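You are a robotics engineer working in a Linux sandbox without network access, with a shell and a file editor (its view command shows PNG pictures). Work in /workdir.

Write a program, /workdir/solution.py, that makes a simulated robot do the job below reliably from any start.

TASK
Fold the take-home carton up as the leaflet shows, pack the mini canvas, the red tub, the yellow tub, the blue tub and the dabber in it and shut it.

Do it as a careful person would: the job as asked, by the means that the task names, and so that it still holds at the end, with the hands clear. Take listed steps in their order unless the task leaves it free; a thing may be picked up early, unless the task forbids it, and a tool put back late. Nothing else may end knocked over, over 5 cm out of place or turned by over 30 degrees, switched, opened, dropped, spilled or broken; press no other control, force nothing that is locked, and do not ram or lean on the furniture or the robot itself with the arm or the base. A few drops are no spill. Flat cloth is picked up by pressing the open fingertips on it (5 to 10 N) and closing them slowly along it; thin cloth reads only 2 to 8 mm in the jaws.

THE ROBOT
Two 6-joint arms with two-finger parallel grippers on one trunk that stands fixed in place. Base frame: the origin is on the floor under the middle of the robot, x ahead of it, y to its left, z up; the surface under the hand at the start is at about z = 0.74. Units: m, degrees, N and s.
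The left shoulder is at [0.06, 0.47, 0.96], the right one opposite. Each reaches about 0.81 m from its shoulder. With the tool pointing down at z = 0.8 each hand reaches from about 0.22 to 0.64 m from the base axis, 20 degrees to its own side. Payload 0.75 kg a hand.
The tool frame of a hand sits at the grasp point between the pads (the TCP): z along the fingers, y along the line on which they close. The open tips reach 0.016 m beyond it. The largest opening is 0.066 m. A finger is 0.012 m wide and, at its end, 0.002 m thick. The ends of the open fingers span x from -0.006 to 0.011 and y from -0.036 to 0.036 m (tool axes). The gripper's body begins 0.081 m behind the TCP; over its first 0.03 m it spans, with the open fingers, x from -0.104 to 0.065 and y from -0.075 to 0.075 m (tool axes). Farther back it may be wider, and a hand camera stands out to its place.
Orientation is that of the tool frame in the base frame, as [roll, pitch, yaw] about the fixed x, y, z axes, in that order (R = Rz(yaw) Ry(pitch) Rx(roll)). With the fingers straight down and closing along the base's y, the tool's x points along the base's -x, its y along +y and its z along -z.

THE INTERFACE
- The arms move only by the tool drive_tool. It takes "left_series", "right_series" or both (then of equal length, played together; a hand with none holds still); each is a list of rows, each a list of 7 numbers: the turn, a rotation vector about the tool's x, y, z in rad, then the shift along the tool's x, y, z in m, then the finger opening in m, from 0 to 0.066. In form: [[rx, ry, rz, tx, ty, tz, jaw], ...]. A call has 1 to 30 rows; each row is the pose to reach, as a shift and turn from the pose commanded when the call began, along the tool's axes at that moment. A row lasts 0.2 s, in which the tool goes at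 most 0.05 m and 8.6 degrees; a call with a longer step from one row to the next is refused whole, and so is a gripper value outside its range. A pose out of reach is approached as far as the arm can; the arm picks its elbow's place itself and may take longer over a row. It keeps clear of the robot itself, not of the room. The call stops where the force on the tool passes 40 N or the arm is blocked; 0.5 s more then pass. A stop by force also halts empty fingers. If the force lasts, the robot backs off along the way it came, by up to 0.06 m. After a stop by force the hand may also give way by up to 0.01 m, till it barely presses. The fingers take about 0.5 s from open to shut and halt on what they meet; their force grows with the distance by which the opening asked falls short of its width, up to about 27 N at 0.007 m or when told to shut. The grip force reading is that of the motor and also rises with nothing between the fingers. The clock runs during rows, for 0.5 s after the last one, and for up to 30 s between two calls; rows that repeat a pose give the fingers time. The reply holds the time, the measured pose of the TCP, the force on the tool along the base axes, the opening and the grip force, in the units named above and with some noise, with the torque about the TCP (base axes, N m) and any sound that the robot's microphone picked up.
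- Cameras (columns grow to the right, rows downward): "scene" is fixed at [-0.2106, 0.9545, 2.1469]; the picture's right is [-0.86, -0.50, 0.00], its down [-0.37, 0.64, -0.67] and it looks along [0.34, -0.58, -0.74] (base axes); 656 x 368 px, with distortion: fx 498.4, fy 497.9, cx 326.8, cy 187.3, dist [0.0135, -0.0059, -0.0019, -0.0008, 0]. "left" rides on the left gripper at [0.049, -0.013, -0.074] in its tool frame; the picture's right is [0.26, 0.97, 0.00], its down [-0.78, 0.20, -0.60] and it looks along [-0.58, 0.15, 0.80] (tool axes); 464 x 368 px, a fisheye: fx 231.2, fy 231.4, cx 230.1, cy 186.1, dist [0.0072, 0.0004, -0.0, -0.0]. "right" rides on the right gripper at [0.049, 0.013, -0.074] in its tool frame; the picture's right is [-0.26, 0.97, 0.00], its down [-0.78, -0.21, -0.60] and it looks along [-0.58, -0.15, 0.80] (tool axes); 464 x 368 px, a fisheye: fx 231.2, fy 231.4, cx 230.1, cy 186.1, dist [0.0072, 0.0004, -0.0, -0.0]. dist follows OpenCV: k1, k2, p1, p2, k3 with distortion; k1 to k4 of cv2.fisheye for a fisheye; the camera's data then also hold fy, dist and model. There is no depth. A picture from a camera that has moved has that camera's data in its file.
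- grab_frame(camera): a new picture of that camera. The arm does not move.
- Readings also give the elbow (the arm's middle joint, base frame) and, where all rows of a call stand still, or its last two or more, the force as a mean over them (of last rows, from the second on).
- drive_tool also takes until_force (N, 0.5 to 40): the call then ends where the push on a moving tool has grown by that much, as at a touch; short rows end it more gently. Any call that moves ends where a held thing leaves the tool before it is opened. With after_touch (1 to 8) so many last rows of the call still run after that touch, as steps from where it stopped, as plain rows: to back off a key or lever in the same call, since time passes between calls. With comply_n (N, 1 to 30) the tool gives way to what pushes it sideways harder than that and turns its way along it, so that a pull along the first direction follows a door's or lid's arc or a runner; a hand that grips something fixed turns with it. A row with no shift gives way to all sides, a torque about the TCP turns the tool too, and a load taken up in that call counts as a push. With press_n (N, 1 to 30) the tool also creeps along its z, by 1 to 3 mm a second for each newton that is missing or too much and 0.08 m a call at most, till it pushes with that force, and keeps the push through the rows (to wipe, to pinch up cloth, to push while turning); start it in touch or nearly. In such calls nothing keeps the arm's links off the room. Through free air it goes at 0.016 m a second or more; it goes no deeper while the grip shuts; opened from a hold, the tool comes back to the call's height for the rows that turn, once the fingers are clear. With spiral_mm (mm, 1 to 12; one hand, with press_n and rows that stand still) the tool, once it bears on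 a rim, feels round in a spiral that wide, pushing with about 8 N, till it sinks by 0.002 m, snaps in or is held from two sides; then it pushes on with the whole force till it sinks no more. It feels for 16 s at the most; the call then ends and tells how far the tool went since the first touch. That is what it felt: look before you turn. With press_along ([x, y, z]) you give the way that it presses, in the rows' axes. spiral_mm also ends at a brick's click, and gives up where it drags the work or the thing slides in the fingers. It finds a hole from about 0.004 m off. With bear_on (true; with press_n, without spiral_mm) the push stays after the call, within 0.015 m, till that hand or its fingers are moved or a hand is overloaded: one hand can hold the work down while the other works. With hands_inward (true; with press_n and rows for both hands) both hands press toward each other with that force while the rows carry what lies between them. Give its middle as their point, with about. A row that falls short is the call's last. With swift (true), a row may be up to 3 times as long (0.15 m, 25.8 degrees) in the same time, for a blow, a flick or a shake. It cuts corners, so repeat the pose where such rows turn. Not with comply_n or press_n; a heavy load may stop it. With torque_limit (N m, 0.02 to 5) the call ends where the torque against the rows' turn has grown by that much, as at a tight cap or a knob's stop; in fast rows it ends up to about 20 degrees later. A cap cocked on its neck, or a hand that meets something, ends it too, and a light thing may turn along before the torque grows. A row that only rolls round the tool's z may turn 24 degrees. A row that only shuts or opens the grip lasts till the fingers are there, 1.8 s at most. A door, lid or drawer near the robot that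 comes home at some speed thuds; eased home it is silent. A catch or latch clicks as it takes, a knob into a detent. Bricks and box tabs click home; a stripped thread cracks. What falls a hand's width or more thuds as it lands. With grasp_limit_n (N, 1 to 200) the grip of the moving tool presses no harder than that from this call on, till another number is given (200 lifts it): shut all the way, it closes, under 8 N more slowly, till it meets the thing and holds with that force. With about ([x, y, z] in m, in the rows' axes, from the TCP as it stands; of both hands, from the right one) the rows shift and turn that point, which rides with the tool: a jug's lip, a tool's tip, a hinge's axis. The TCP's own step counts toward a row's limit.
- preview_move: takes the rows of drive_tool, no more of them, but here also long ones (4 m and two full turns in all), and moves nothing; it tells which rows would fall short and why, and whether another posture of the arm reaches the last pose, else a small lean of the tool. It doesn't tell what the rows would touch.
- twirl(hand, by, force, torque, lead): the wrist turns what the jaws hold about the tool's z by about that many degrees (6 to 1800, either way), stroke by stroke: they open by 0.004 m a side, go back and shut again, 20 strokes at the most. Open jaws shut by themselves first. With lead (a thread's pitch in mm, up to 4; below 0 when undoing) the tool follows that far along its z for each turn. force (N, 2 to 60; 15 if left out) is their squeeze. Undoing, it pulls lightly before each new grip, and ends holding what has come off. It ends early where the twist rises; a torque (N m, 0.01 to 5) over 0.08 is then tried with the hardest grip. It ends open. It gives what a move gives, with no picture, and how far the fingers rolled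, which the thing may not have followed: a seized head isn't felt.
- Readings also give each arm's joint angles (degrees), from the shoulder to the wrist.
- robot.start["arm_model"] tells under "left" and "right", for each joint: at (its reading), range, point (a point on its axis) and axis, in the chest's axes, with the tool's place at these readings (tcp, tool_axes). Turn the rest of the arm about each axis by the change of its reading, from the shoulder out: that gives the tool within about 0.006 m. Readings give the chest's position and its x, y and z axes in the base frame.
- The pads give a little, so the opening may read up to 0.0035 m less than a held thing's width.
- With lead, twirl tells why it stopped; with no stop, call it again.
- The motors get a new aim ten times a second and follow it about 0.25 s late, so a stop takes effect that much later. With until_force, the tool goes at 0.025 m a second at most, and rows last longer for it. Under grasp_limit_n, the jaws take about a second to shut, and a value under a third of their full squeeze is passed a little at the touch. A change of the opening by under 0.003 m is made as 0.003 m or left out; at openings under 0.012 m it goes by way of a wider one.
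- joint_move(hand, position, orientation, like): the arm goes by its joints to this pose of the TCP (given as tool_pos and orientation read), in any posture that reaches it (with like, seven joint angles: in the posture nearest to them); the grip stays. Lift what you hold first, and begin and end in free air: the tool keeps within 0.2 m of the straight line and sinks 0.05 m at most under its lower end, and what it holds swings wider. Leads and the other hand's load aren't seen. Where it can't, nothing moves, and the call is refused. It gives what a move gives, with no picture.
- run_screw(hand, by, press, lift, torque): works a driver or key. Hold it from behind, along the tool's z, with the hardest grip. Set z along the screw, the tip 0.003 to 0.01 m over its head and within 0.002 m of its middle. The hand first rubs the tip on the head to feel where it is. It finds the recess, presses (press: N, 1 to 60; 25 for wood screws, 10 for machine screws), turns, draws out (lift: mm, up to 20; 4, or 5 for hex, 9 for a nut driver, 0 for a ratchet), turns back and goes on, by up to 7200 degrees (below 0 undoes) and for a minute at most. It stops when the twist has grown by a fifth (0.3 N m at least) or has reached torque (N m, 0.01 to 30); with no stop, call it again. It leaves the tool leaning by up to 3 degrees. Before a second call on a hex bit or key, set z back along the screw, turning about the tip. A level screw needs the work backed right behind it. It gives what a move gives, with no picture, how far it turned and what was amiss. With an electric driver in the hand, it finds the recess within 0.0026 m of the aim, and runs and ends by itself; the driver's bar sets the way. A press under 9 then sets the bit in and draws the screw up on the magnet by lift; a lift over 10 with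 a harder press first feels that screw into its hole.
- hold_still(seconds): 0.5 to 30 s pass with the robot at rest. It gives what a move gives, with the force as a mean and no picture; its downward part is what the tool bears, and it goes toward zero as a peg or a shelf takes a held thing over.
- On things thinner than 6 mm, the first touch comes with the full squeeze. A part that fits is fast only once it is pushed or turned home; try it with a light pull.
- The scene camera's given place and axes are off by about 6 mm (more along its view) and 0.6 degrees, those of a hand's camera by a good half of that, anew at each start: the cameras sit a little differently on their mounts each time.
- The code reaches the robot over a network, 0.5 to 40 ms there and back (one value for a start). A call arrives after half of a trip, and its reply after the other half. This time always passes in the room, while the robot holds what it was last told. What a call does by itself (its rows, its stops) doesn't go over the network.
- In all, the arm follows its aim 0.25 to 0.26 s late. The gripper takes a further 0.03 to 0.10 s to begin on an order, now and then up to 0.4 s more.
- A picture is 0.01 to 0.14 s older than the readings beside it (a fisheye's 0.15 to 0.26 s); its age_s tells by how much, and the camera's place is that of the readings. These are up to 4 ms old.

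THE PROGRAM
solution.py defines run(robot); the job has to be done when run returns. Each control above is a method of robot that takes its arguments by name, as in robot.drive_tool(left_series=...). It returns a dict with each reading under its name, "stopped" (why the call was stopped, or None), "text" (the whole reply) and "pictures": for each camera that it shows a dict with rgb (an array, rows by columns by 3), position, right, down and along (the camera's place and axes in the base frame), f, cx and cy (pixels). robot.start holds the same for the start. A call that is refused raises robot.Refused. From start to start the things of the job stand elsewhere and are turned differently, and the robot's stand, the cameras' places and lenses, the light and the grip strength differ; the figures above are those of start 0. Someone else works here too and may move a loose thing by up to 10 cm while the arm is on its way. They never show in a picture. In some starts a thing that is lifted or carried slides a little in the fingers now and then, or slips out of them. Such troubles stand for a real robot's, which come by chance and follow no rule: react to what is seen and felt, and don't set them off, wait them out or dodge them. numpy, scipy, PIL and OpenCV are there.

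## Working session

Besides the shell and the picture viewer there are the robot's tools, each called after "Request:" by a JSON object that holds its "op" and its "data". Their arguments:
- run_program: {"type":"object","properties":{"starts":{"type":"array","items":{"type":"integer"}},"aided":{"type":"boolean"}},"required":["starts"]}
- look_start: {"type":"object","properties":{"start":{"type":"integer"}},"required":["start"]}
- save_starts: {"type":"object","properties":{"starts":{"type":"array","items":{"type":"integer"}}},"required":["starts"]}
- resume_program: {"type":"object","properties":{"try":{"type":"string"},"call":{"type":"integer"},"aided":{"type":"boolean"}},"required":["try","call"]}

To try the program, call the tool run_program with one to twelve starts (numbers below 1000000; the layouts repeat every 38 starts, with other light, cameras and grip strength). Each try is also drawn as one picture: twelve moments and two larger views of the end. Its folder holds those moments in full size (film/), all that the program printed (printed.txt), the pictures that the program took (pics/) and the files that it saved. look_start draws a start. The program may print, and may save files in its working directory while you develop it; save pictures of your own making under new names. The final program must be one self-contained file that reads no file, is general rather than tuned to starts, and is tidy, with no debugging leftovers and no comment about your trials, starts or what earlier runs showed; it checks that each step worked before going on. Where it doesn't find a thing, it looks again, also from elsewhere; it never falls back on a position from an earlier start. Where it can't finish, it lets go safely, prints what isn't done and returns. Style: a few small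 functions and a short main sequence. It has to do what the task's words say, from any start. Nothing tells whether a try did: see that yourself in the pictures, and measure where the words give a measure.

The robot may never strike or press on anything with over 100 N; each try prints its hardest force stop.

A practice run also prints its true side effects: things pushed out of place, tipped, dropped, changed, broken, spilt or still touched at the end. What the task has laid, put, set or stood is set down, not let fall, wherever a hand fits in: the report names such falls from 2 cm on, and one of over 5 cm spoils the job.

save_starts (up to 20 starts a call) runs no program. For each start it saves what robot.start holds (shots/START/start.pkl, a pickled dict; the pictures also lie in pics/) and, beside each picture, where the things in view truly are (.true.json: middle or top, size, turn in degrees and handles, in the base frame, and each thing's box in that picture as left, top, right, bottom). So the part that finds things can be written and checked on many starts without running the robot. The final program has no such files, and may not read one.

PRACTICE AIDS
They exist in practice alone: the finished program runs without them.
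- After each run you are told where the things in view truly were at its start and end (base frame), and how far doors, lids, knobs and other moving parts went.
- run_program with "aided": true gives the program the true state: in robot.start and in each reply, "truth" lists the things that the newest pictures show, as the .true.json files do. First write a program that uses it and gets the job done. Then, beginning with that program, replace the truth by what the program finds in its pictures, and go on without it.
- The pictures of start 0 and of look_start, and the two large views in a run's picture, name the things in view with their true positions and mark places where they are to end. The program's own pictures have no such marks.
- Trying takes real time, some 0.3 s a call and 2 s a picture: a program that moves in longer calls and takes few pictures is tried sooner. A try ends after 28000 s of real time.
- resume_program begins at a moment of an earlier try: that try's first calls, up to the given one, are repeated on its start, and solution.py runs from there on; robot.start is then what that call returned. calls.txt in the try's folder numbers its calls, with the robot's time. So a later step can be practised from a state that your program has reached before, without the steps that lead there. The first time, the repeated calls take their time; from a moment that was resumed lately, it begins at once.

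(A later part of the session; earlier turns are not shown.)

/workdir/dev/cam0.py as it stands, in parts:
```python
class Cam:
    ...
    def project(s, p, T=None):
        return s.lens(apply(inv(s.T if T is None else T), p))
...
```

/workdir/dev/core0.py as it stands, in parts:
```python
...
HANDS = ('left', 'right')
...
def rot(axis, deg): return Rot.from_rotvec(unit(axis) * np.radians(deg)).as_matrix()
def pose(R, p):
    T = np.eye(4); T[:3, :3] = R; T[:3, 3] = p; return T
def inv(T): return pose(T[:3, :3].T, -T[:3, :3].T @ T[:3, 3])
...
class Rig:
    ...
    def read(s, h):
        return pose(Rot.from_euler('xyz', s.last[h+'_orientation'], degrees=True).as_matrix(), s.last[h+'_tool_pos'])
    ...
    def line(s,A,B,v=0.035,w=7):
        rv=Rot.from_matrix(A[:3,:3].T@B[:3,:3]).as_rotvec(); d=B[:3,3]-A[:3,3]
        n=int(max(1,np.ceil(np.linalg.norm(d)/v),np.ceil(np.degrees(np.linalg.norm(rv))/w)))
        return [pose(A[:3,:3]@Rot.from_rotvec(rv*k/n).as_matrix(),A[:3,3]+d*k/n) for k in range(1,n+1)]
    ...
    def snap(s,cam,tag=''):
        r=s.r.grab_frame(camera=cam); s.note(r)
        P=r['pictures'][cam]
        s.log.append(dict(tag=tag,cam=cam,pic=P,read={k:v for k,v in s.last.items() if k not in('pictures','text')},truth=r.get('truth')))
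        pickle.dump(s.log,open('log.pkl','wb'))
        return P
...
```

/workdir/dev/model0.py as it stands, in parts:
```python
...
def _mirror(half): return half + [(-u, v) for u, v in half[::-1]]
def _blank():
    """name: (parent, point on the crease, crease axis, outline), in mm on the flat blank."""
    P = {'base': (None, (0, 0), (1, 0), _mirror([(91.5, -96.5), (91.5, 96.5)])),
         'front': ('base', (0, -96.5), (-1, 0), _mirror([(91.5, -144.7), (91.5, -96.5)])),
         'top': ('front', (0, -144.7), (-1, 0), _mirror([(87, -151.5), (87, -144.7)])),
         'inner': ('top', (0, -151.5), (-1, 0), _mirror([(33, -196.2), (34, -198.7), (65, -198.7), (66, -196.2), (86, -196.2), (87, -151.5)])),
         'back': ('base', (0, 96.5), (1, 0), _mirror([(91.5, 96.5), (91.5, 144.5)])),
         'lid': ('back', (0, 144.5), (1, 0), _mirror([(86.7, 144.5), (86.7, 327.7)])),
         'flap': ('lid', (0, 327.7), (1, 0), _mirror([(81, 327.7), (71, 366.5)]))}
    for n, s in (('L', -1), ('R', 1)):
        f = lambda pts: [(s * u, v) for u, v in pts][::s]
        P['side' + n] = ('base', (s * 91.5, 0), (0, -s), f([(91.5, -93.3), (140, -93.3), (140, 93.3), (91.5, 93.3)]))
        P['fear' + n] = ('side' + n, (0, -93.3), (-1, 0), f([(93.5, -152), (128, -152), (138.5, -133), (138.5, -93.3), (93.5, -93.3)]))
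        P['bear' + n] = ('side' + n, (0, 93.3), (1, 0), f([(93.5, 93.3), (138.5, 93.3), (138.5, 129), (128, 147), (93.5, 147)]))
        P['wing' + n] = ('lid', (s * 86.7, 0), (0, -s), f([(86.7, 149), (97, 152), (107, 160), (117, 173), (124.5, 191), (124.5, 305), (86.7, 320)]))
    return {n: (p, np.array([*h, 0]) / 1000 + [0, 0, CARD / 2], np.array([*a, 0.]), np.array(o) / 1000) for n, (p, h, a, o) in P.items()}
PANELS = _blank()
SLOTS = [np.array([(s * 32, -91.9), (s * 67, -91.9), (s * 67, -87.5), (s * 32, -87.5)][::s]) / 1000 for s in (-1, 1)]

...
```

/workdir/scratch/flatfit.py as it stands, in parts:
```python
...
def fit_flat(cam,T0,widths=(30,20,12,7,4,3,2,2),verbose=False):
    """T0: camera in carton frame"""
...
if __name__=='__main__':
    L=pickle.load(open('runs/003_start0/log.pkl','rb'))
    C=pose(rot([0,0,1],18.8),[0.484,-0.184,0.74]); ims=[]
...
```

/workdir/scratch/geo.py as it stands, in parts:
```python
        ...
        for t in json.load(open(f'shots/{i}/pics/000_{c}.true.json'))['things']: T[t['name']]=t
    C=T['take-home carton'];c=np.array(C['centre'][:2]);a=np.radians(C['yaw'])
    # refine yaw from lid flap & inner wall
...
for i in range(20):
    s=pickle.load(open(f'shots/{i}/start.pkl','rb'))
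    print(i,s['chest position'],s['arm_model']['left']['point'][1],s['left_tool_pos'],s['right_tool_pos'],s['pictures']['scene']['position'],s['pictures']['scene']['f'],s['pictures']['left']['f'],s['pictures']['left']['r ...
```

View /workdir/scratch/a.png

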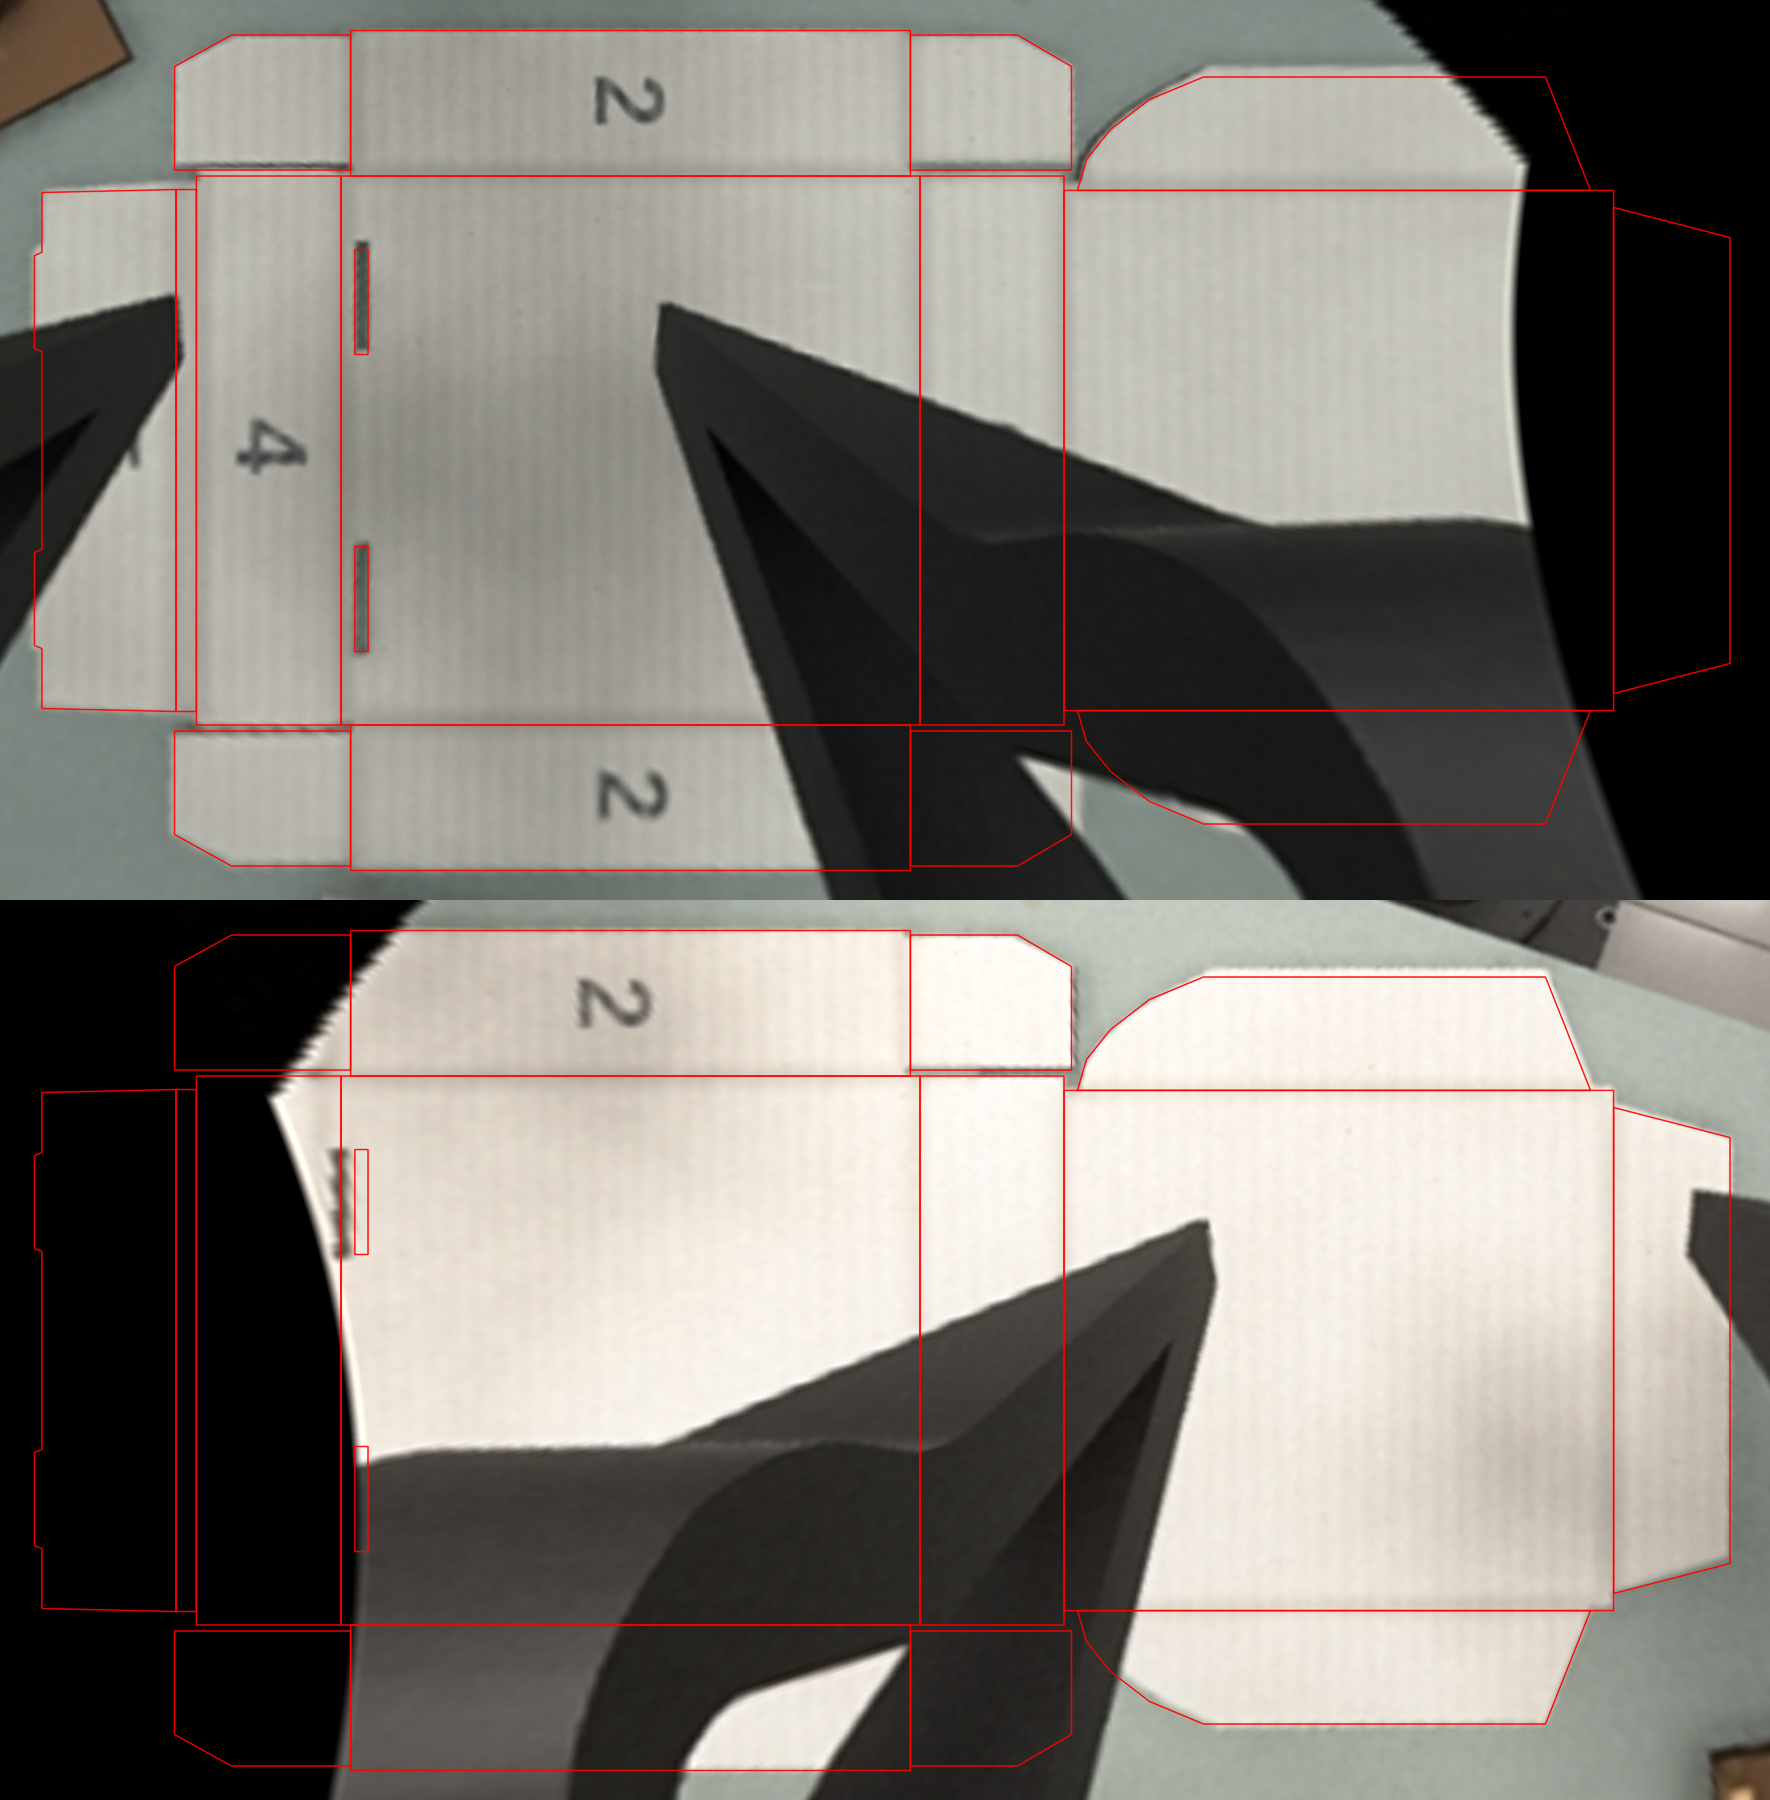

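```bash
cd /workdir; cat > scratch/bundle.py <<'EOF'
__name__='x'
exec(open('/workdir/scratch/flatfit.py').read())
import json
views=[]
L=pickle.load(open('runs/003_start0/log.pkl','rb'))
C0=pose(rot([0,0,1],18.8),[0.484,-0.184,0.74])
for i in [3,4,5,6,7,8,13]: views.append((Cam(L[i]['pic']),C0,None))
for i in range(20):
    s=pickle.load(open(f'shots/{i}/start.pkl','rb'))
    t=[t for t in json.load(open(f'shots/{i}/pics/000_scene.true.json'))['things'] if t['name']=='take-home carton'][0]
    C=pose(rot([0,0,1],t['yaw']),[*t['centre'][:2],0.74])
    for c in ['left','right','scene']: views.append((Cam(s['pictures'][c]),C,i))
fits=[]
for c,C,i in views:
    T,info=fit_flat(c,inv(C)@c.T,widths=(30,20,12,7,4,3,2,2) if c.fish else (8,5,3,2,2))
    if info['n']>0.6*info['vis'] and info['n']>120: fits.append((c,T))
print(len(fits),len(views))
# mean rectified picture, symmetrised
S=4.0;acc=0;wt=0
u=np.arange(-150,150,1/S)+.5/S; v=np.arange(-210,380,1/S); U,V=np.meshgrid(u,v,indexing='ij'); P=np.stack([U/1000,V/1000,0*U+CARD],-1)
for c,T in fits:
    m=c.project(P,T).astype(np.float32)
    g=c.rgb[...,0].astype(np.float32)
    dark=ndimage.binary_dilation(ndimage.binary_opening(c.rgb.max(2)<85,np.ones((4,4))),iterations=4)
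    im=cv2.remap(g,m[...,0],m[...,1],cv2.INTER_CUBIC); ok=cv2.remap((~dark).astype(np.float32),m[...,0],m[...,1],cv2.INTER_LINEAR)>0.99
    d=P-T[:3,3]; r=np.linalg.norm(d,axis=-1); w=ok*((c.f[0]/r/1000)*(T[2,3]/r))**4
    im/=np.median(im[ok&(abs(U)<80)&(V>-140)&(V<320)])
    acc=acc+im*w; wt=wt+w
acc=acc+acc[::-1]; wt=wt+wt[::-1]
im=acc/(wt+1e-12); np.save('scratch/meanblank.npy',im)
o=cv2.cvtColor(np.clip((im[600:]-0.5)*420,0,255).astype(np.uint8),cv2.COLOR_GRAY2BGR)
for poly in [v[3] for v in PANELS.values()]+SLOTS:
    for p in poly: cv2.circle(o,tuple(np.round((p[::-1]*1000-[-210,.5/S])*S).astype(int)),2,(0,0,255),-1)
for k in range(-200,380,20): cv2.putText(o,str(k),(int((k+210)*S),12),0,0.4,(255,0,0)); cv2.line(o,(int((k+210)*S),0),(int((k+210)*S),25),(255,0,0))
cv2.imwrite('scratch/a.png',np.vstack([o[:,:1400],np.pad(o[:,1400:],((0,0),(0,1400-o.shape[1]+1400),(0,0)))]))
def edge(u0,v0,du,dv,W=6):
    s=np.arange(-W,W,0.1); p=ndimage.map_coordinates(ndimage.gaussian_filter(im,2),[(u0+du*s+150)*S-.5,(v0+dv*s+210)*S],order=3); k=np.argmin(np.diff(p)); return round(u0+du*s[k],1),round(v0+dv*s[k],1)
for a in [(140,0,1,0),(138,-110,1,0),(138,110,1,0),(110,-152,0,-1),(110,147,0,1,2.5),(127,220,1,0),(127,290,1,0),(0,366,0,1),(0,-196,0,-1),(50,-198,0,-1),(78,-196,0,-1),(88,-160,1,0),(87,-190,1,0),(81,333,1,0),(73,360,1,0),(95,318,0,1),(120,306,0,1),(133,-143,1,0),(133,138,1,0),(97,151,0,-1,3),(107,158,0,-1),(117,171,0,-1),(124,184,0,-1)]: print(a,edge(*a))
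EOF
python3 scratch/bundle.py
```

```text
62 67
(140, 0, 1, 0) (np.float64(140.0), np.float64(0.0))
(138, -110, 1, 0) (np.float64(138.1), np.float64(-110.0))
(138, 110, 1, 0) (np.float64(138.0), np.float64(110.0))
(110, -152, 0, -1) (np.float64(110.0), np.float64(-151.9))
(110, 147, 0, 1, 2.5) (np.float64(110.0), np.float64(147.1))
(127, 220, 1, 0) (np.float64(127.3), np.float64(220.0))
(127, 290, 1, 0) (np.float64(127.3), np.float64(290.0))
(0, 366, 0, 1) (np.float64(0.0), np.float64(366.4))
(0, -196, 0, -1) (np.float64(0.0), np.float64(-196.1))
(50, -198, 0, -1) (np.float64(50.0), np.float64(-199.0))
(78, -196, 0, -1) (np.float64(78.0), np.float64(-196.0))
(88, -160, 1, 0) (np.float64(89.1), np.float64(-160.0))
(87, -190, 1, 0) (np.float64(87.0), np.float64(-190.0))
(81, 333, 1, 0) (np.float64(79.0), np.float64(333.0))
(73, 360, 1, 0) (np.float64(70.7), np.float64(360.0))
(95, 318, 0, 1) (np.float64(95.0), np.float64(317.0))
(120, 306, 0, 1) (np.float64(120.0), np.float64(307.2))
(133, -143, 1, 0) (np.float64(132.7), np.float64(-143.0))
(133, 138, 1, 0) (np.float64(132.6), np.float64(138.0))
(97, 151, 0, -1, 3) (np.float64(97.0), np.float64(152.4))
(107, 158, 0, -1) (np.float64(107.0), np.float64(160.6))
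(117, 171, 0, -1) (np.float64(117.0), np.float64(173.6))
(124, 184, 0, -1) (np.float64(124.0), np.float64(186.3))
```

View /workdir/scratch/a.png

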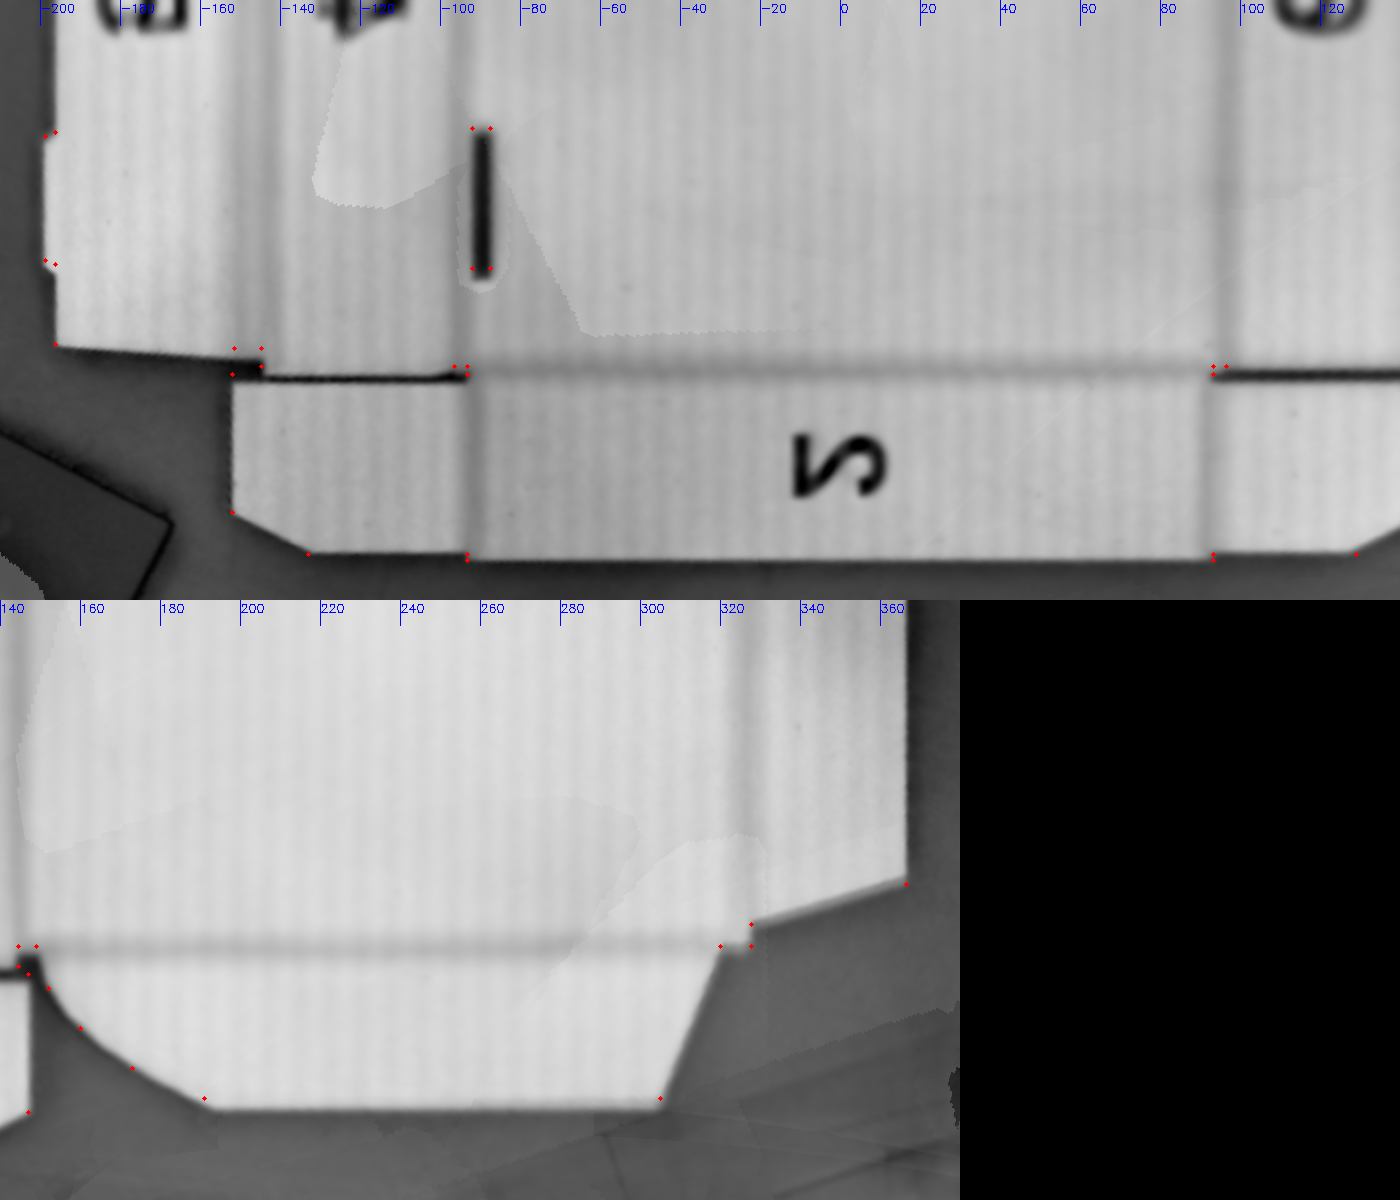

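```bash
cd /workdir; python3 - <<'EOF'
import re
s=open('dev/model0.py').read()
s=s.replace("_mirror([(91.5, -144.7), (91.5, -96.5)])","_mirror([(93.6, -144.7), (93.6, -96.5)])")
s=s.replace("_mirror([(87, -151.5), (87, -144.7)])","_mirror([(89.7, -151.5), (90, -144.7)])")
s=s.replace("[(33, -196.2), (34, -198.7), (65, -198.7), (66, -196.2), (86, -196.2), (87, -151.5)]","[(32.5, -196.1), (35, -199), (66, -199), (68.5, -196.1), (86.6, -196.1), (89.7, -151.5)]")
s=s.replace("[(91.5, 96.5), (91.5, 144.5)]","[(92, 96.5), (92, 144.5)]")
s=s.replace("[(81, 327.7), (71, 366.5)]","[(81.5, 327.7), (69.5, 366.4)]")
s=s.replace("[(93.5, -152), (128, -152), (138.5, -133), (138.5, -93.3), (93.5, -93.3)]","[(95.3, -152), (128, -152), (138.1, -133), (138.1, -93.3), (95.3, -93.3)]")
s=s.replace("[(93.5, 93.3), (138.5, 93.3), (138.5, 129), (128, 147), (93.5, 147)]","[(95.3, 93.3), (138.1, 93.3), (138.1, 128), (128, 147.1), (95.3, 147.1)]")
s=s.replace("[(86.7, 149), (97, 152), (107, 160), (117, 173), (124.5, 191), (124.5, 305), (86.7, 320)]","[(86.7, 149.2), (97, 152.4), (107, 160.6), (117, 173.6), (127.3, 193), (127.3, 304.5), (86.7, 320.2)]")
s=s.replace("[(s * 32, -91.9), (s * 67, -91.9), (s * 67, -87.5), (s * 32, -87.5)]","[(s * 33, -92.1), (s * 69.5, -92.1), (s * 69.5, -87.3), (s * 33, -87.3)]")
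open('dev/model0.py','w').write(s)
EOF
cat > scratch/fing.py <<'EOF'
for f in ['core0','cam0','model0']: exec(open(f'/workdir/dev/{f}.py').read())
out=[]
for h in HANDS:
    Ms=[];ims=[]
    for i in range(20):
        s=pickle.load(open(f'shots/{i}/start.pkl','rb')); c=Cam(s['pictures'][h])
        T=pose(Rot.from_euler('xyz',s[h+'_orientation'],degrees=True).as_matrix(),s[h+'_tool_pos'])
        M=inv(T)@c.T; Ms.append(np.r_[M[:3,3]*1000,np.degrees(Rot.from_matrix(M[:3,:3]).as_rotvec())]); ims.append(c.rgb.max(2)<85)
        if i==0: print(c.f,c.c,c.k)
        if i==7: print(c.f,c.c,c.k)
    print(h,np.mean(Ms,0).round(2),np.std(Ms,0).round(2))
    out.append(cv2.resize((255-np.mean(ims,0)*255).astype(np.uint8),None,fx=2,fy=2))
cv2.imwrite('scratch/a.png',np.hstack(out))
EOF
python3 scratch/fing.py
```

```text
[231.2 231.4] [230.1 186.1] [ 0.0072  0.0004 -0.     -0.      0.    ]
[231.2 231.4] [230.1 186.1] [ 0.0072  0.0004 -0.     -0.      0.    ]
left [ 48.41 -12.95 -73.55 -31.18 -24.02  72.45] [0.94 0.74 0.75 0.05 0.06 0.05]
[231.2 231.4] [230.1 186.1] [ 0.0072  0.0004 -0.     -0.      0.    ]
[231.2 231.4] [230.1 186.1] [ 0.0072  0.0004 -0.     -0.      0.    ]
right [ 48.71  12.84 -73.7  -25.71 -33.39 100.82] [0.76 0.57 0.23 0.07 0.05 0.05]
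```

View /workdir/scratch/a.png

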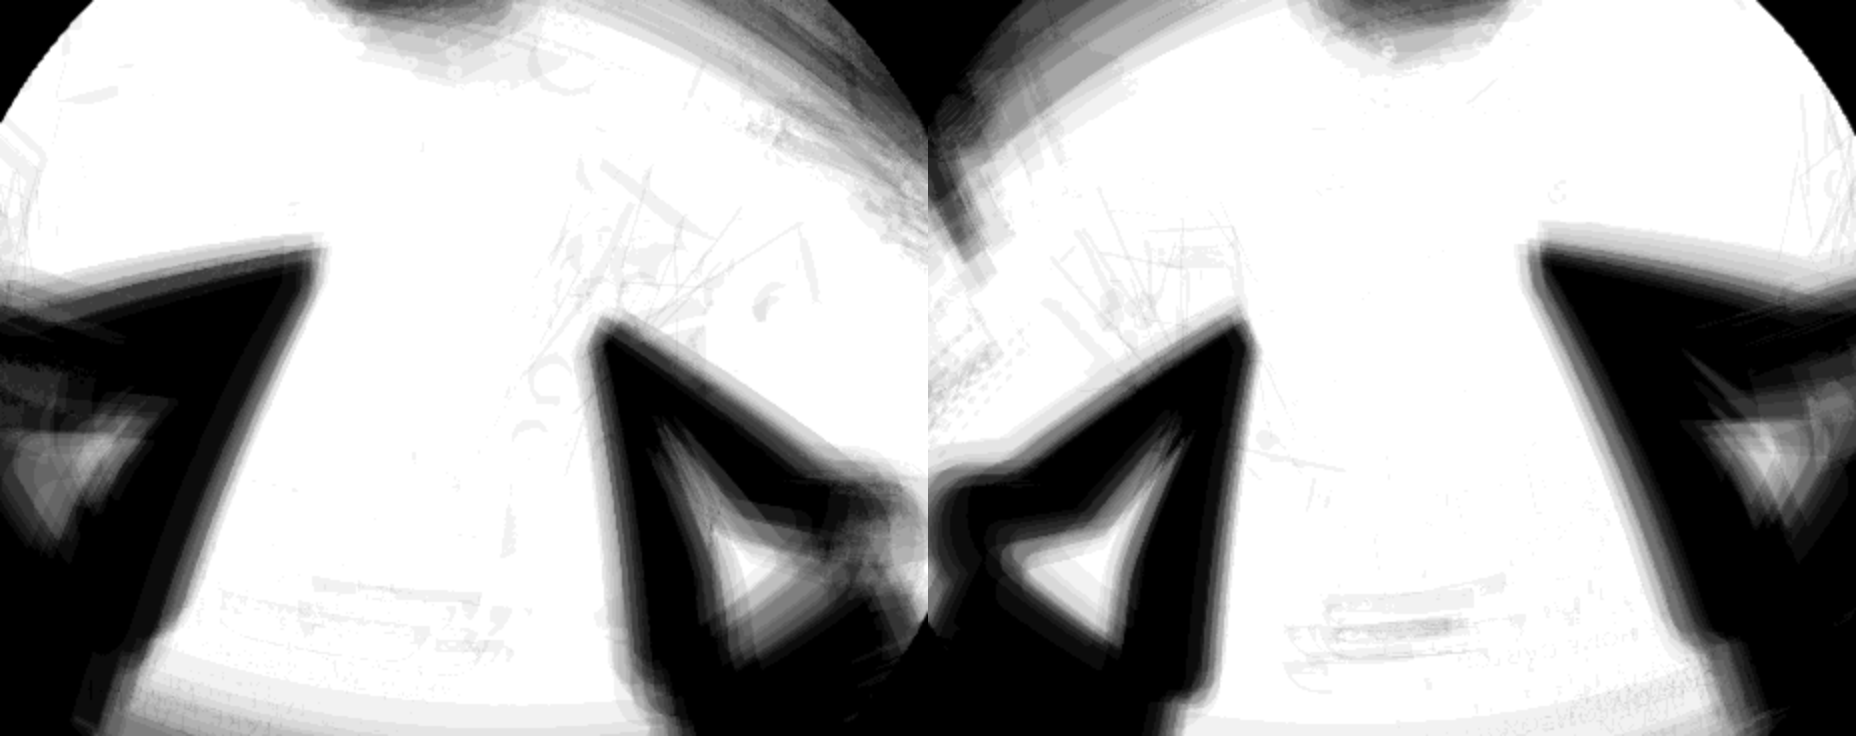

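```bash
cd /workdir; cat > scratch/fing2.py <<'EOF'
for f in ['core0','cam0','model0']: exec(open(f'/workdir/dev/{f}.py').read())
from scipy.optimize import least_squares
D=[]
for h in HANDS:
    for i in range(20):
        s=pickle.load(open(f'shots/{i}/start.pkl','rb')); c=Cam(s['pictures'][h])
        T=pose(Rot.from_euler('xyz',s[h+'_orientation'],degrees=True).as_matrix(),s[h+'_tool_pos'])
        D.append((h,c,inv(T)@c.T,s[h+'_finger_gap']))
def wire(P,gap):
    a0,a1,c0,c1,t0,t1,y0,y1=P; pts=[];tan=[]
    for s in(-1,1):
        d=np.linspace(2,50,20); pts.append(np.c_[a0-a1*d,s*(gap*500+y0+y1*d),16-d]); tan.append(np.tile([-a1*s,y1,-s],(20,1)))
        k=np.linspace(.2,.8,6); pts.append(np.c_[a0+(c0-a0)*k,s*(gap*500+y0)+0*k,16+0*k]); tan.append(np.tile([-s,0,0],(6,1)))
        d=np.linspace(2,35,20); pts.append(np.c_[c0+c1*d,s*(gap*500+t0+t1*d),16-d]); tan.append(np.tile([-c1*s,-t1,s],(20,1)))
    return np.vstack(pts)/1000,np.vstack(tan)
P=np.array([-4,0.2,6,0.3,1.5,0.3,0,0.]); X=np.zeros((len(D),6))
def M(k,x): return pose(Rot.from_rotvec(x[3:]*np.pi/180).as_matrix()@D[k][2][:3,:3],D[k][2][:3,3]+x[:3]/1000)
for W in [25,15,8,4,3,2,2]:
    obs=[]
    for k,(h,c,_,gap) in enumerate(D):
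        p,t=wire(P,gap); uv=c.project(p,M(k,X[k])); t=c.project(p+t*1e-4,M(k,X[k]))-uv; t/=np.linalg.norm(t,axis=1)[:,None]; n=np.c_[t[:,1],-t[:,0]]
        g=cv2.GaussianBlur(np.minimum(c.rgb.max(2),255 if W<5 else 110).astype(np.float32),(0,0),0.7)
        s=np.arange(-W-1,W+1.01,.5); q=(uv[:,None]+n[:,None]*s[None,:,None]).astype(np.float32)
        pr=cv2.remap(g,q[...,0],q[...,1],cv2.INTER_LINEAR); e=pr[:,2:]-pr[:,:-2]
        if k==0 and W==25: sg=np.sign(e.sum()); print('sign',sg)
        e=np.clip(sg*e,0,None)*(pr[:,1:-1]<170); s=s[1:-1]; j=(e*np.exp(-.5*(s/W)**2)).argmax(1); w=(np.clip(sg*(pr[:,2:]-pr[:,:-2]),0,None)*(abs(np.arange(len(s))-j[:,None])<=3))**2
        obs.append((uv+n*((w*s).sum(1)/(w.sum(1)+1e-9))[:,None],n,e.max(1)>5))
    def res(z):
        P=z[:8];X=z[8:].reshape(-1,6); R=[]
        for k,(h,c,_,gap) in enumerate(D):
            R.append(((c.project(wire(P,gap)[0],M(k,X[k]))-obs[k][0])*obs[k][1]).sum(1)*obs[k][2]/max(.5,W/5))
        return np.r_[np.concatenate(R),(X/[2.5,2.5,2.5,.3,.3,.3]).ravel(),(P-[-4,.2,6,.3,1.5,.3,0,0])/[5,.3,5,.3,1,.3,.3,.01]]
    import scipy.sparse as sp
    n=92;N=len(D);S=sp.lil_matrix((n*N+6*N+8,8+6*N));S[:n*N,:8]=1;S[-8:,:8]=1
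    for k in range(N): S[k*n:k*n+n,8+6*k:14+6*k]=1;S[n*N+6*k:n*N+6*k+6,8+6*k:14+6*k]=1
    r=least_squares(res,np.r_[P,X.ravel()],loss='soft_l1',jac_sparsity=S,max_nfev=25,x_scale='jac'); P=r.x[:8];X=r.x[8:].reshape(-1,6)
    print(W,P.round(3),np.median(abs(r.fun[:n*N])).round(3),X.mean(0).round(2),X.std(0).round(2))
ims=[]
for k in (0,20):
    c=D[k][1]; im=cv2.resize(c.rgb[:,:,::-1],None,fx=2,fy=2,interpolation=cv2.INTER_CUBIC); print(X[k].round(2))
    for q in c.project(wire(P,D[k][3])[0],M(k,X[k])): cv2.circle(im,tuple(np.round(q*2+.5).astype(int)),1,(0,0,255),-1)
    ims.append(im[150:700,100:830])
cv2.imwrite('scratch/a.png',np.hstack(ims))
EOF
time python3 scratch/fing2.py
```

```text
sign -1.0
25 [-1.537  0.322  8.516  0.21   1.56   0.432  0.531  0.075] 0.052 [ 0.02  0.36  0.14 -0.01  0.   -0.02] [3.4  1.77 3.23 0.04 0.03 0.06]
15 [-1.117  0.34   8.515  0.211  1.558  0.409  0.275  0.088] 0.057 [ 0.02  0.36  0.03 -0.02  0.   -0.02] [3.42 1.83 3.57 0.08 0.03 0.11]
8 [-1.122  0.345  8.522  0.21   1.548  0.413  0.274  0.09 ] 0.088 [ 0.02  0.3   0.04 -0.05  0.   -0.04] [3.45 1.85 3.71 0.12 0.05 0.16]
4 [-1.174  0.347  8.575  0.208  2.161  0.408  0.031  0.093] 0.099 [ 0.01  0.2  -0.07 -0.09 -0.   -0.08] [3.47 1.84 3.84 0.17 0.1  0.18]
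3 [-1.192  0.347  8.585  0.208  2.122  0.409  0.036  0.093] 0.112 [ 0.    0.17 -0.09 -0.1  -0.   -0.08] [3.46 1.85 3.86 0.19 0.12 0.19]
2 [-1.184  0.346  8.575  0.208  2.187  0.408  0.034  0.092] 0.128 [ 0.01  0.16 -0.08 -0.1  -0.   -0.09] [3.46 1.84 3.86 0.2  0.13 0.19]
2 [-1.184  0.346  8.571  0.209  2.208  0.406  0.035  0.092] 0.127 [ 0.02  0.15 -0.08 -0.11 -0.   -0.09] [3.46 1.85 3.86 0.2  0.13 0.19]
[ 1.99 -1.82 -3.37  0.16  0.04 -0.06]
[ 2.81 -0.27 -2.51 -0.35 -0.12 -0.4 ]
real	0m15.436s
user	0m15.369s
sys	0m0.168s
```

View /workdir/scratch/a.png

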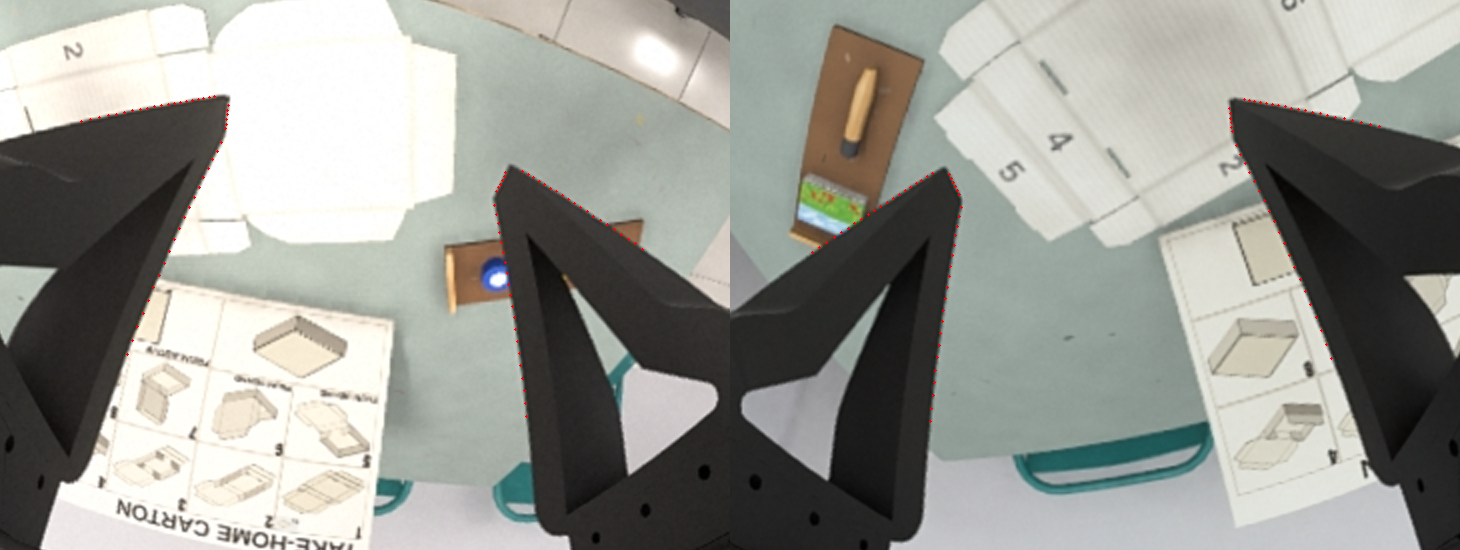

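```bash
cd /workdir; cat > dev/kin0.py <<'EOF'
SHOULDER = {'left': np.array([0.06, 0.47, 0.96]), 'right': np.array([0.06, -0.47, 0.96])}
UPPER, KINK, FORE, HAND = np.hypot(0.3, 0.06), np.degrees(np.arctan(0.2)), 0.3, 0.1997
X, Y, Z = np.eye(3)
TOOL = np.array([[0, 0, 1], [0, 1, 0], [-1, 0, 0.]])
def joints_of(h, reading):
    q = np.delete(np.array(reading[h + '_joint angles'], float), 2)
    return q * ([-1, 1, 1, -1, 1, -1] if h == 'left' else 1)
def chain(h, q):
    """Tool pose, and each joint's point and axis."""
    R0 = rot(Z, q[0]); s = SHOULDER[h]
    e = s + R0 @ rot(Y, q[1] + KINK) @ Z * UPPER
    R2 = R0 @ rot(Y, q[1] + q[2] - 90); w = e + R2[:, 0] * FORE
    R3 = R2 @ rot(X, q[3]); R5 = R3 @ rot(Y, q[4]) @ rot(X, q[5])
    return pose(R5 @ TOOL, w + R5[:, 0] * HAND), np.array([s, s, e, w, w, w]), np.array([Z, R0[:, 1], R0[:, 1], R2[:, 0], R3[:, 1], R5[:, 0]])
def solve(h, T, like=None):
    d = T[:3, 3] - HAND * T[:3, 2] - SHOULDER[h]; L = np.linalg.norm(d)
    q0 = np.degrees(np.arctan2(d[1], d[0]))
    bend = np.degrees(np.arccos(np.clip((L * L - UPPER ** 2 - FORE ** 2) / (2 * UPPER * FORE), -1, 1)))
    lean = np.degrees(np.arctan2(np.hypot(d[0], d[1]), d[2]) - np.arctan2(FORE * np.sin(np.radians(bend)), UPPER + FORE * np.cos(np.radians(bend))))
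    q1, q2 = lean - KINK, bend + KINK
    M = (rot(Z, q0) @ rot(Y, q1 + q2 - 90)).T @ T[:3, :3] @ TOOL.T
    q4 = np.degrees(np.arccos(np.clip(M[0, 0], -1, 1))); q3 = np.degrees(np.arctan2(M[1, 0], -M[2, 0])); q5 = np.degrees(np.arctan2(M[0, 1], M[0, 2]))
    q = np.array([q0, q1, q2, q3, q4, q5])
    if like is not None and like[4] < 0: q[3:] = (q3 + 360) % 360 - 180, -q4, (q5 + 360) % 360 - 180
    return q, L
EOF
cat > scratch/t.py <<'EOF'
for f in ['core0','cam0','model0','kin0']: exec(open(f'/workdir/dev/{f}.py').read())
L=pickle.load(open('runs/003_start0/log.pkl','rb'))
for e in L[:10]:
    h=e['cam']; r=e['read']; q=joints_of(h,r); T=pose(Rot.from_euler('xyz',r[h+'_orientation'],degrees=True).as_matrix(),r[h+'_tool_pos'])
    F=chain(h,q)[0]; print(h,q,(solve(h,T)[0]-q).round(2),((F-T)[:3,3]*1000).round(1),np.degrees(Rot.from_matrix(F[:3,:3].T@T[:3,:3]).magnitude()).round(2))
EOF
python3 scratch/t.py
```

```text
right [32.2 29.1 63.6 -3.2 63.3  8.2] [ 0.01 -0.19  0.23  0.01 -0.14 -0.  ] [ 0.4  0.1 -0.6] 0.11
right [33.5 45.6 41.8 -4.5 63.9  9.3] [ 0.03 -0.22  0.25 -0.02 -0.21 -0.  ] [ 0.3 -0.2 -1.1] 0.18
right [ 34.3  44.2  59.5 -12.4  50.   25.2] [-0.06 -0.13  0.15 -0.08 -0.15  0.07] [-0.4  0.6 -0.7] 0.16
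right [27.3 28.7 80.5  1.7 85.1  6.8] [-0.05 -0.03  0.08  0.01 -0.04  0.08] [0.  0.4 0.1] 0.13
right [ 2.700e+01  1.730e+01  1.102e+02  1.000e-01  5.290e+01 -3.290e+01] [-0.03 -0.1   0.17  0.08 -0.14 -0.04] [0.4 0.2 0.1] 0.1
right [44.7 33.3 76.7  4.  79.3 23.5] [ 0.01 -0.08  0.08 -0.06 -0.05  0.04] [ 0.   0.2 -0.2] 0.07
right [ 22.7  19.6 112.1 -12.8  49.9 -78.8] [-0.04  0.01  0.03  0.1  -0.06 -0.07] [ 0.1 -0.   0.2] 0.1
left [-49.6  37.8  64.8 -14.1  82.9 -66.6] [ 0.04 -0.06  0.16  0.06 -0.04 -0.04] [-0.1 -0.7  0.3] 0.12
left [-48.   37.2  77.    1.8  76.2  11.4] [-0.04 -0.1   0.14 -0.07 -0.05 -0.05] [ 0.7  0.1 -0.2] 0.07
left [-38.6  41.1  57.6  27.9  44.6 -42.7] [-0.08 -0.16  0.23  0.16 -0.05 -0.23] [ 0.8  0.1 -0.5] 0.07
```

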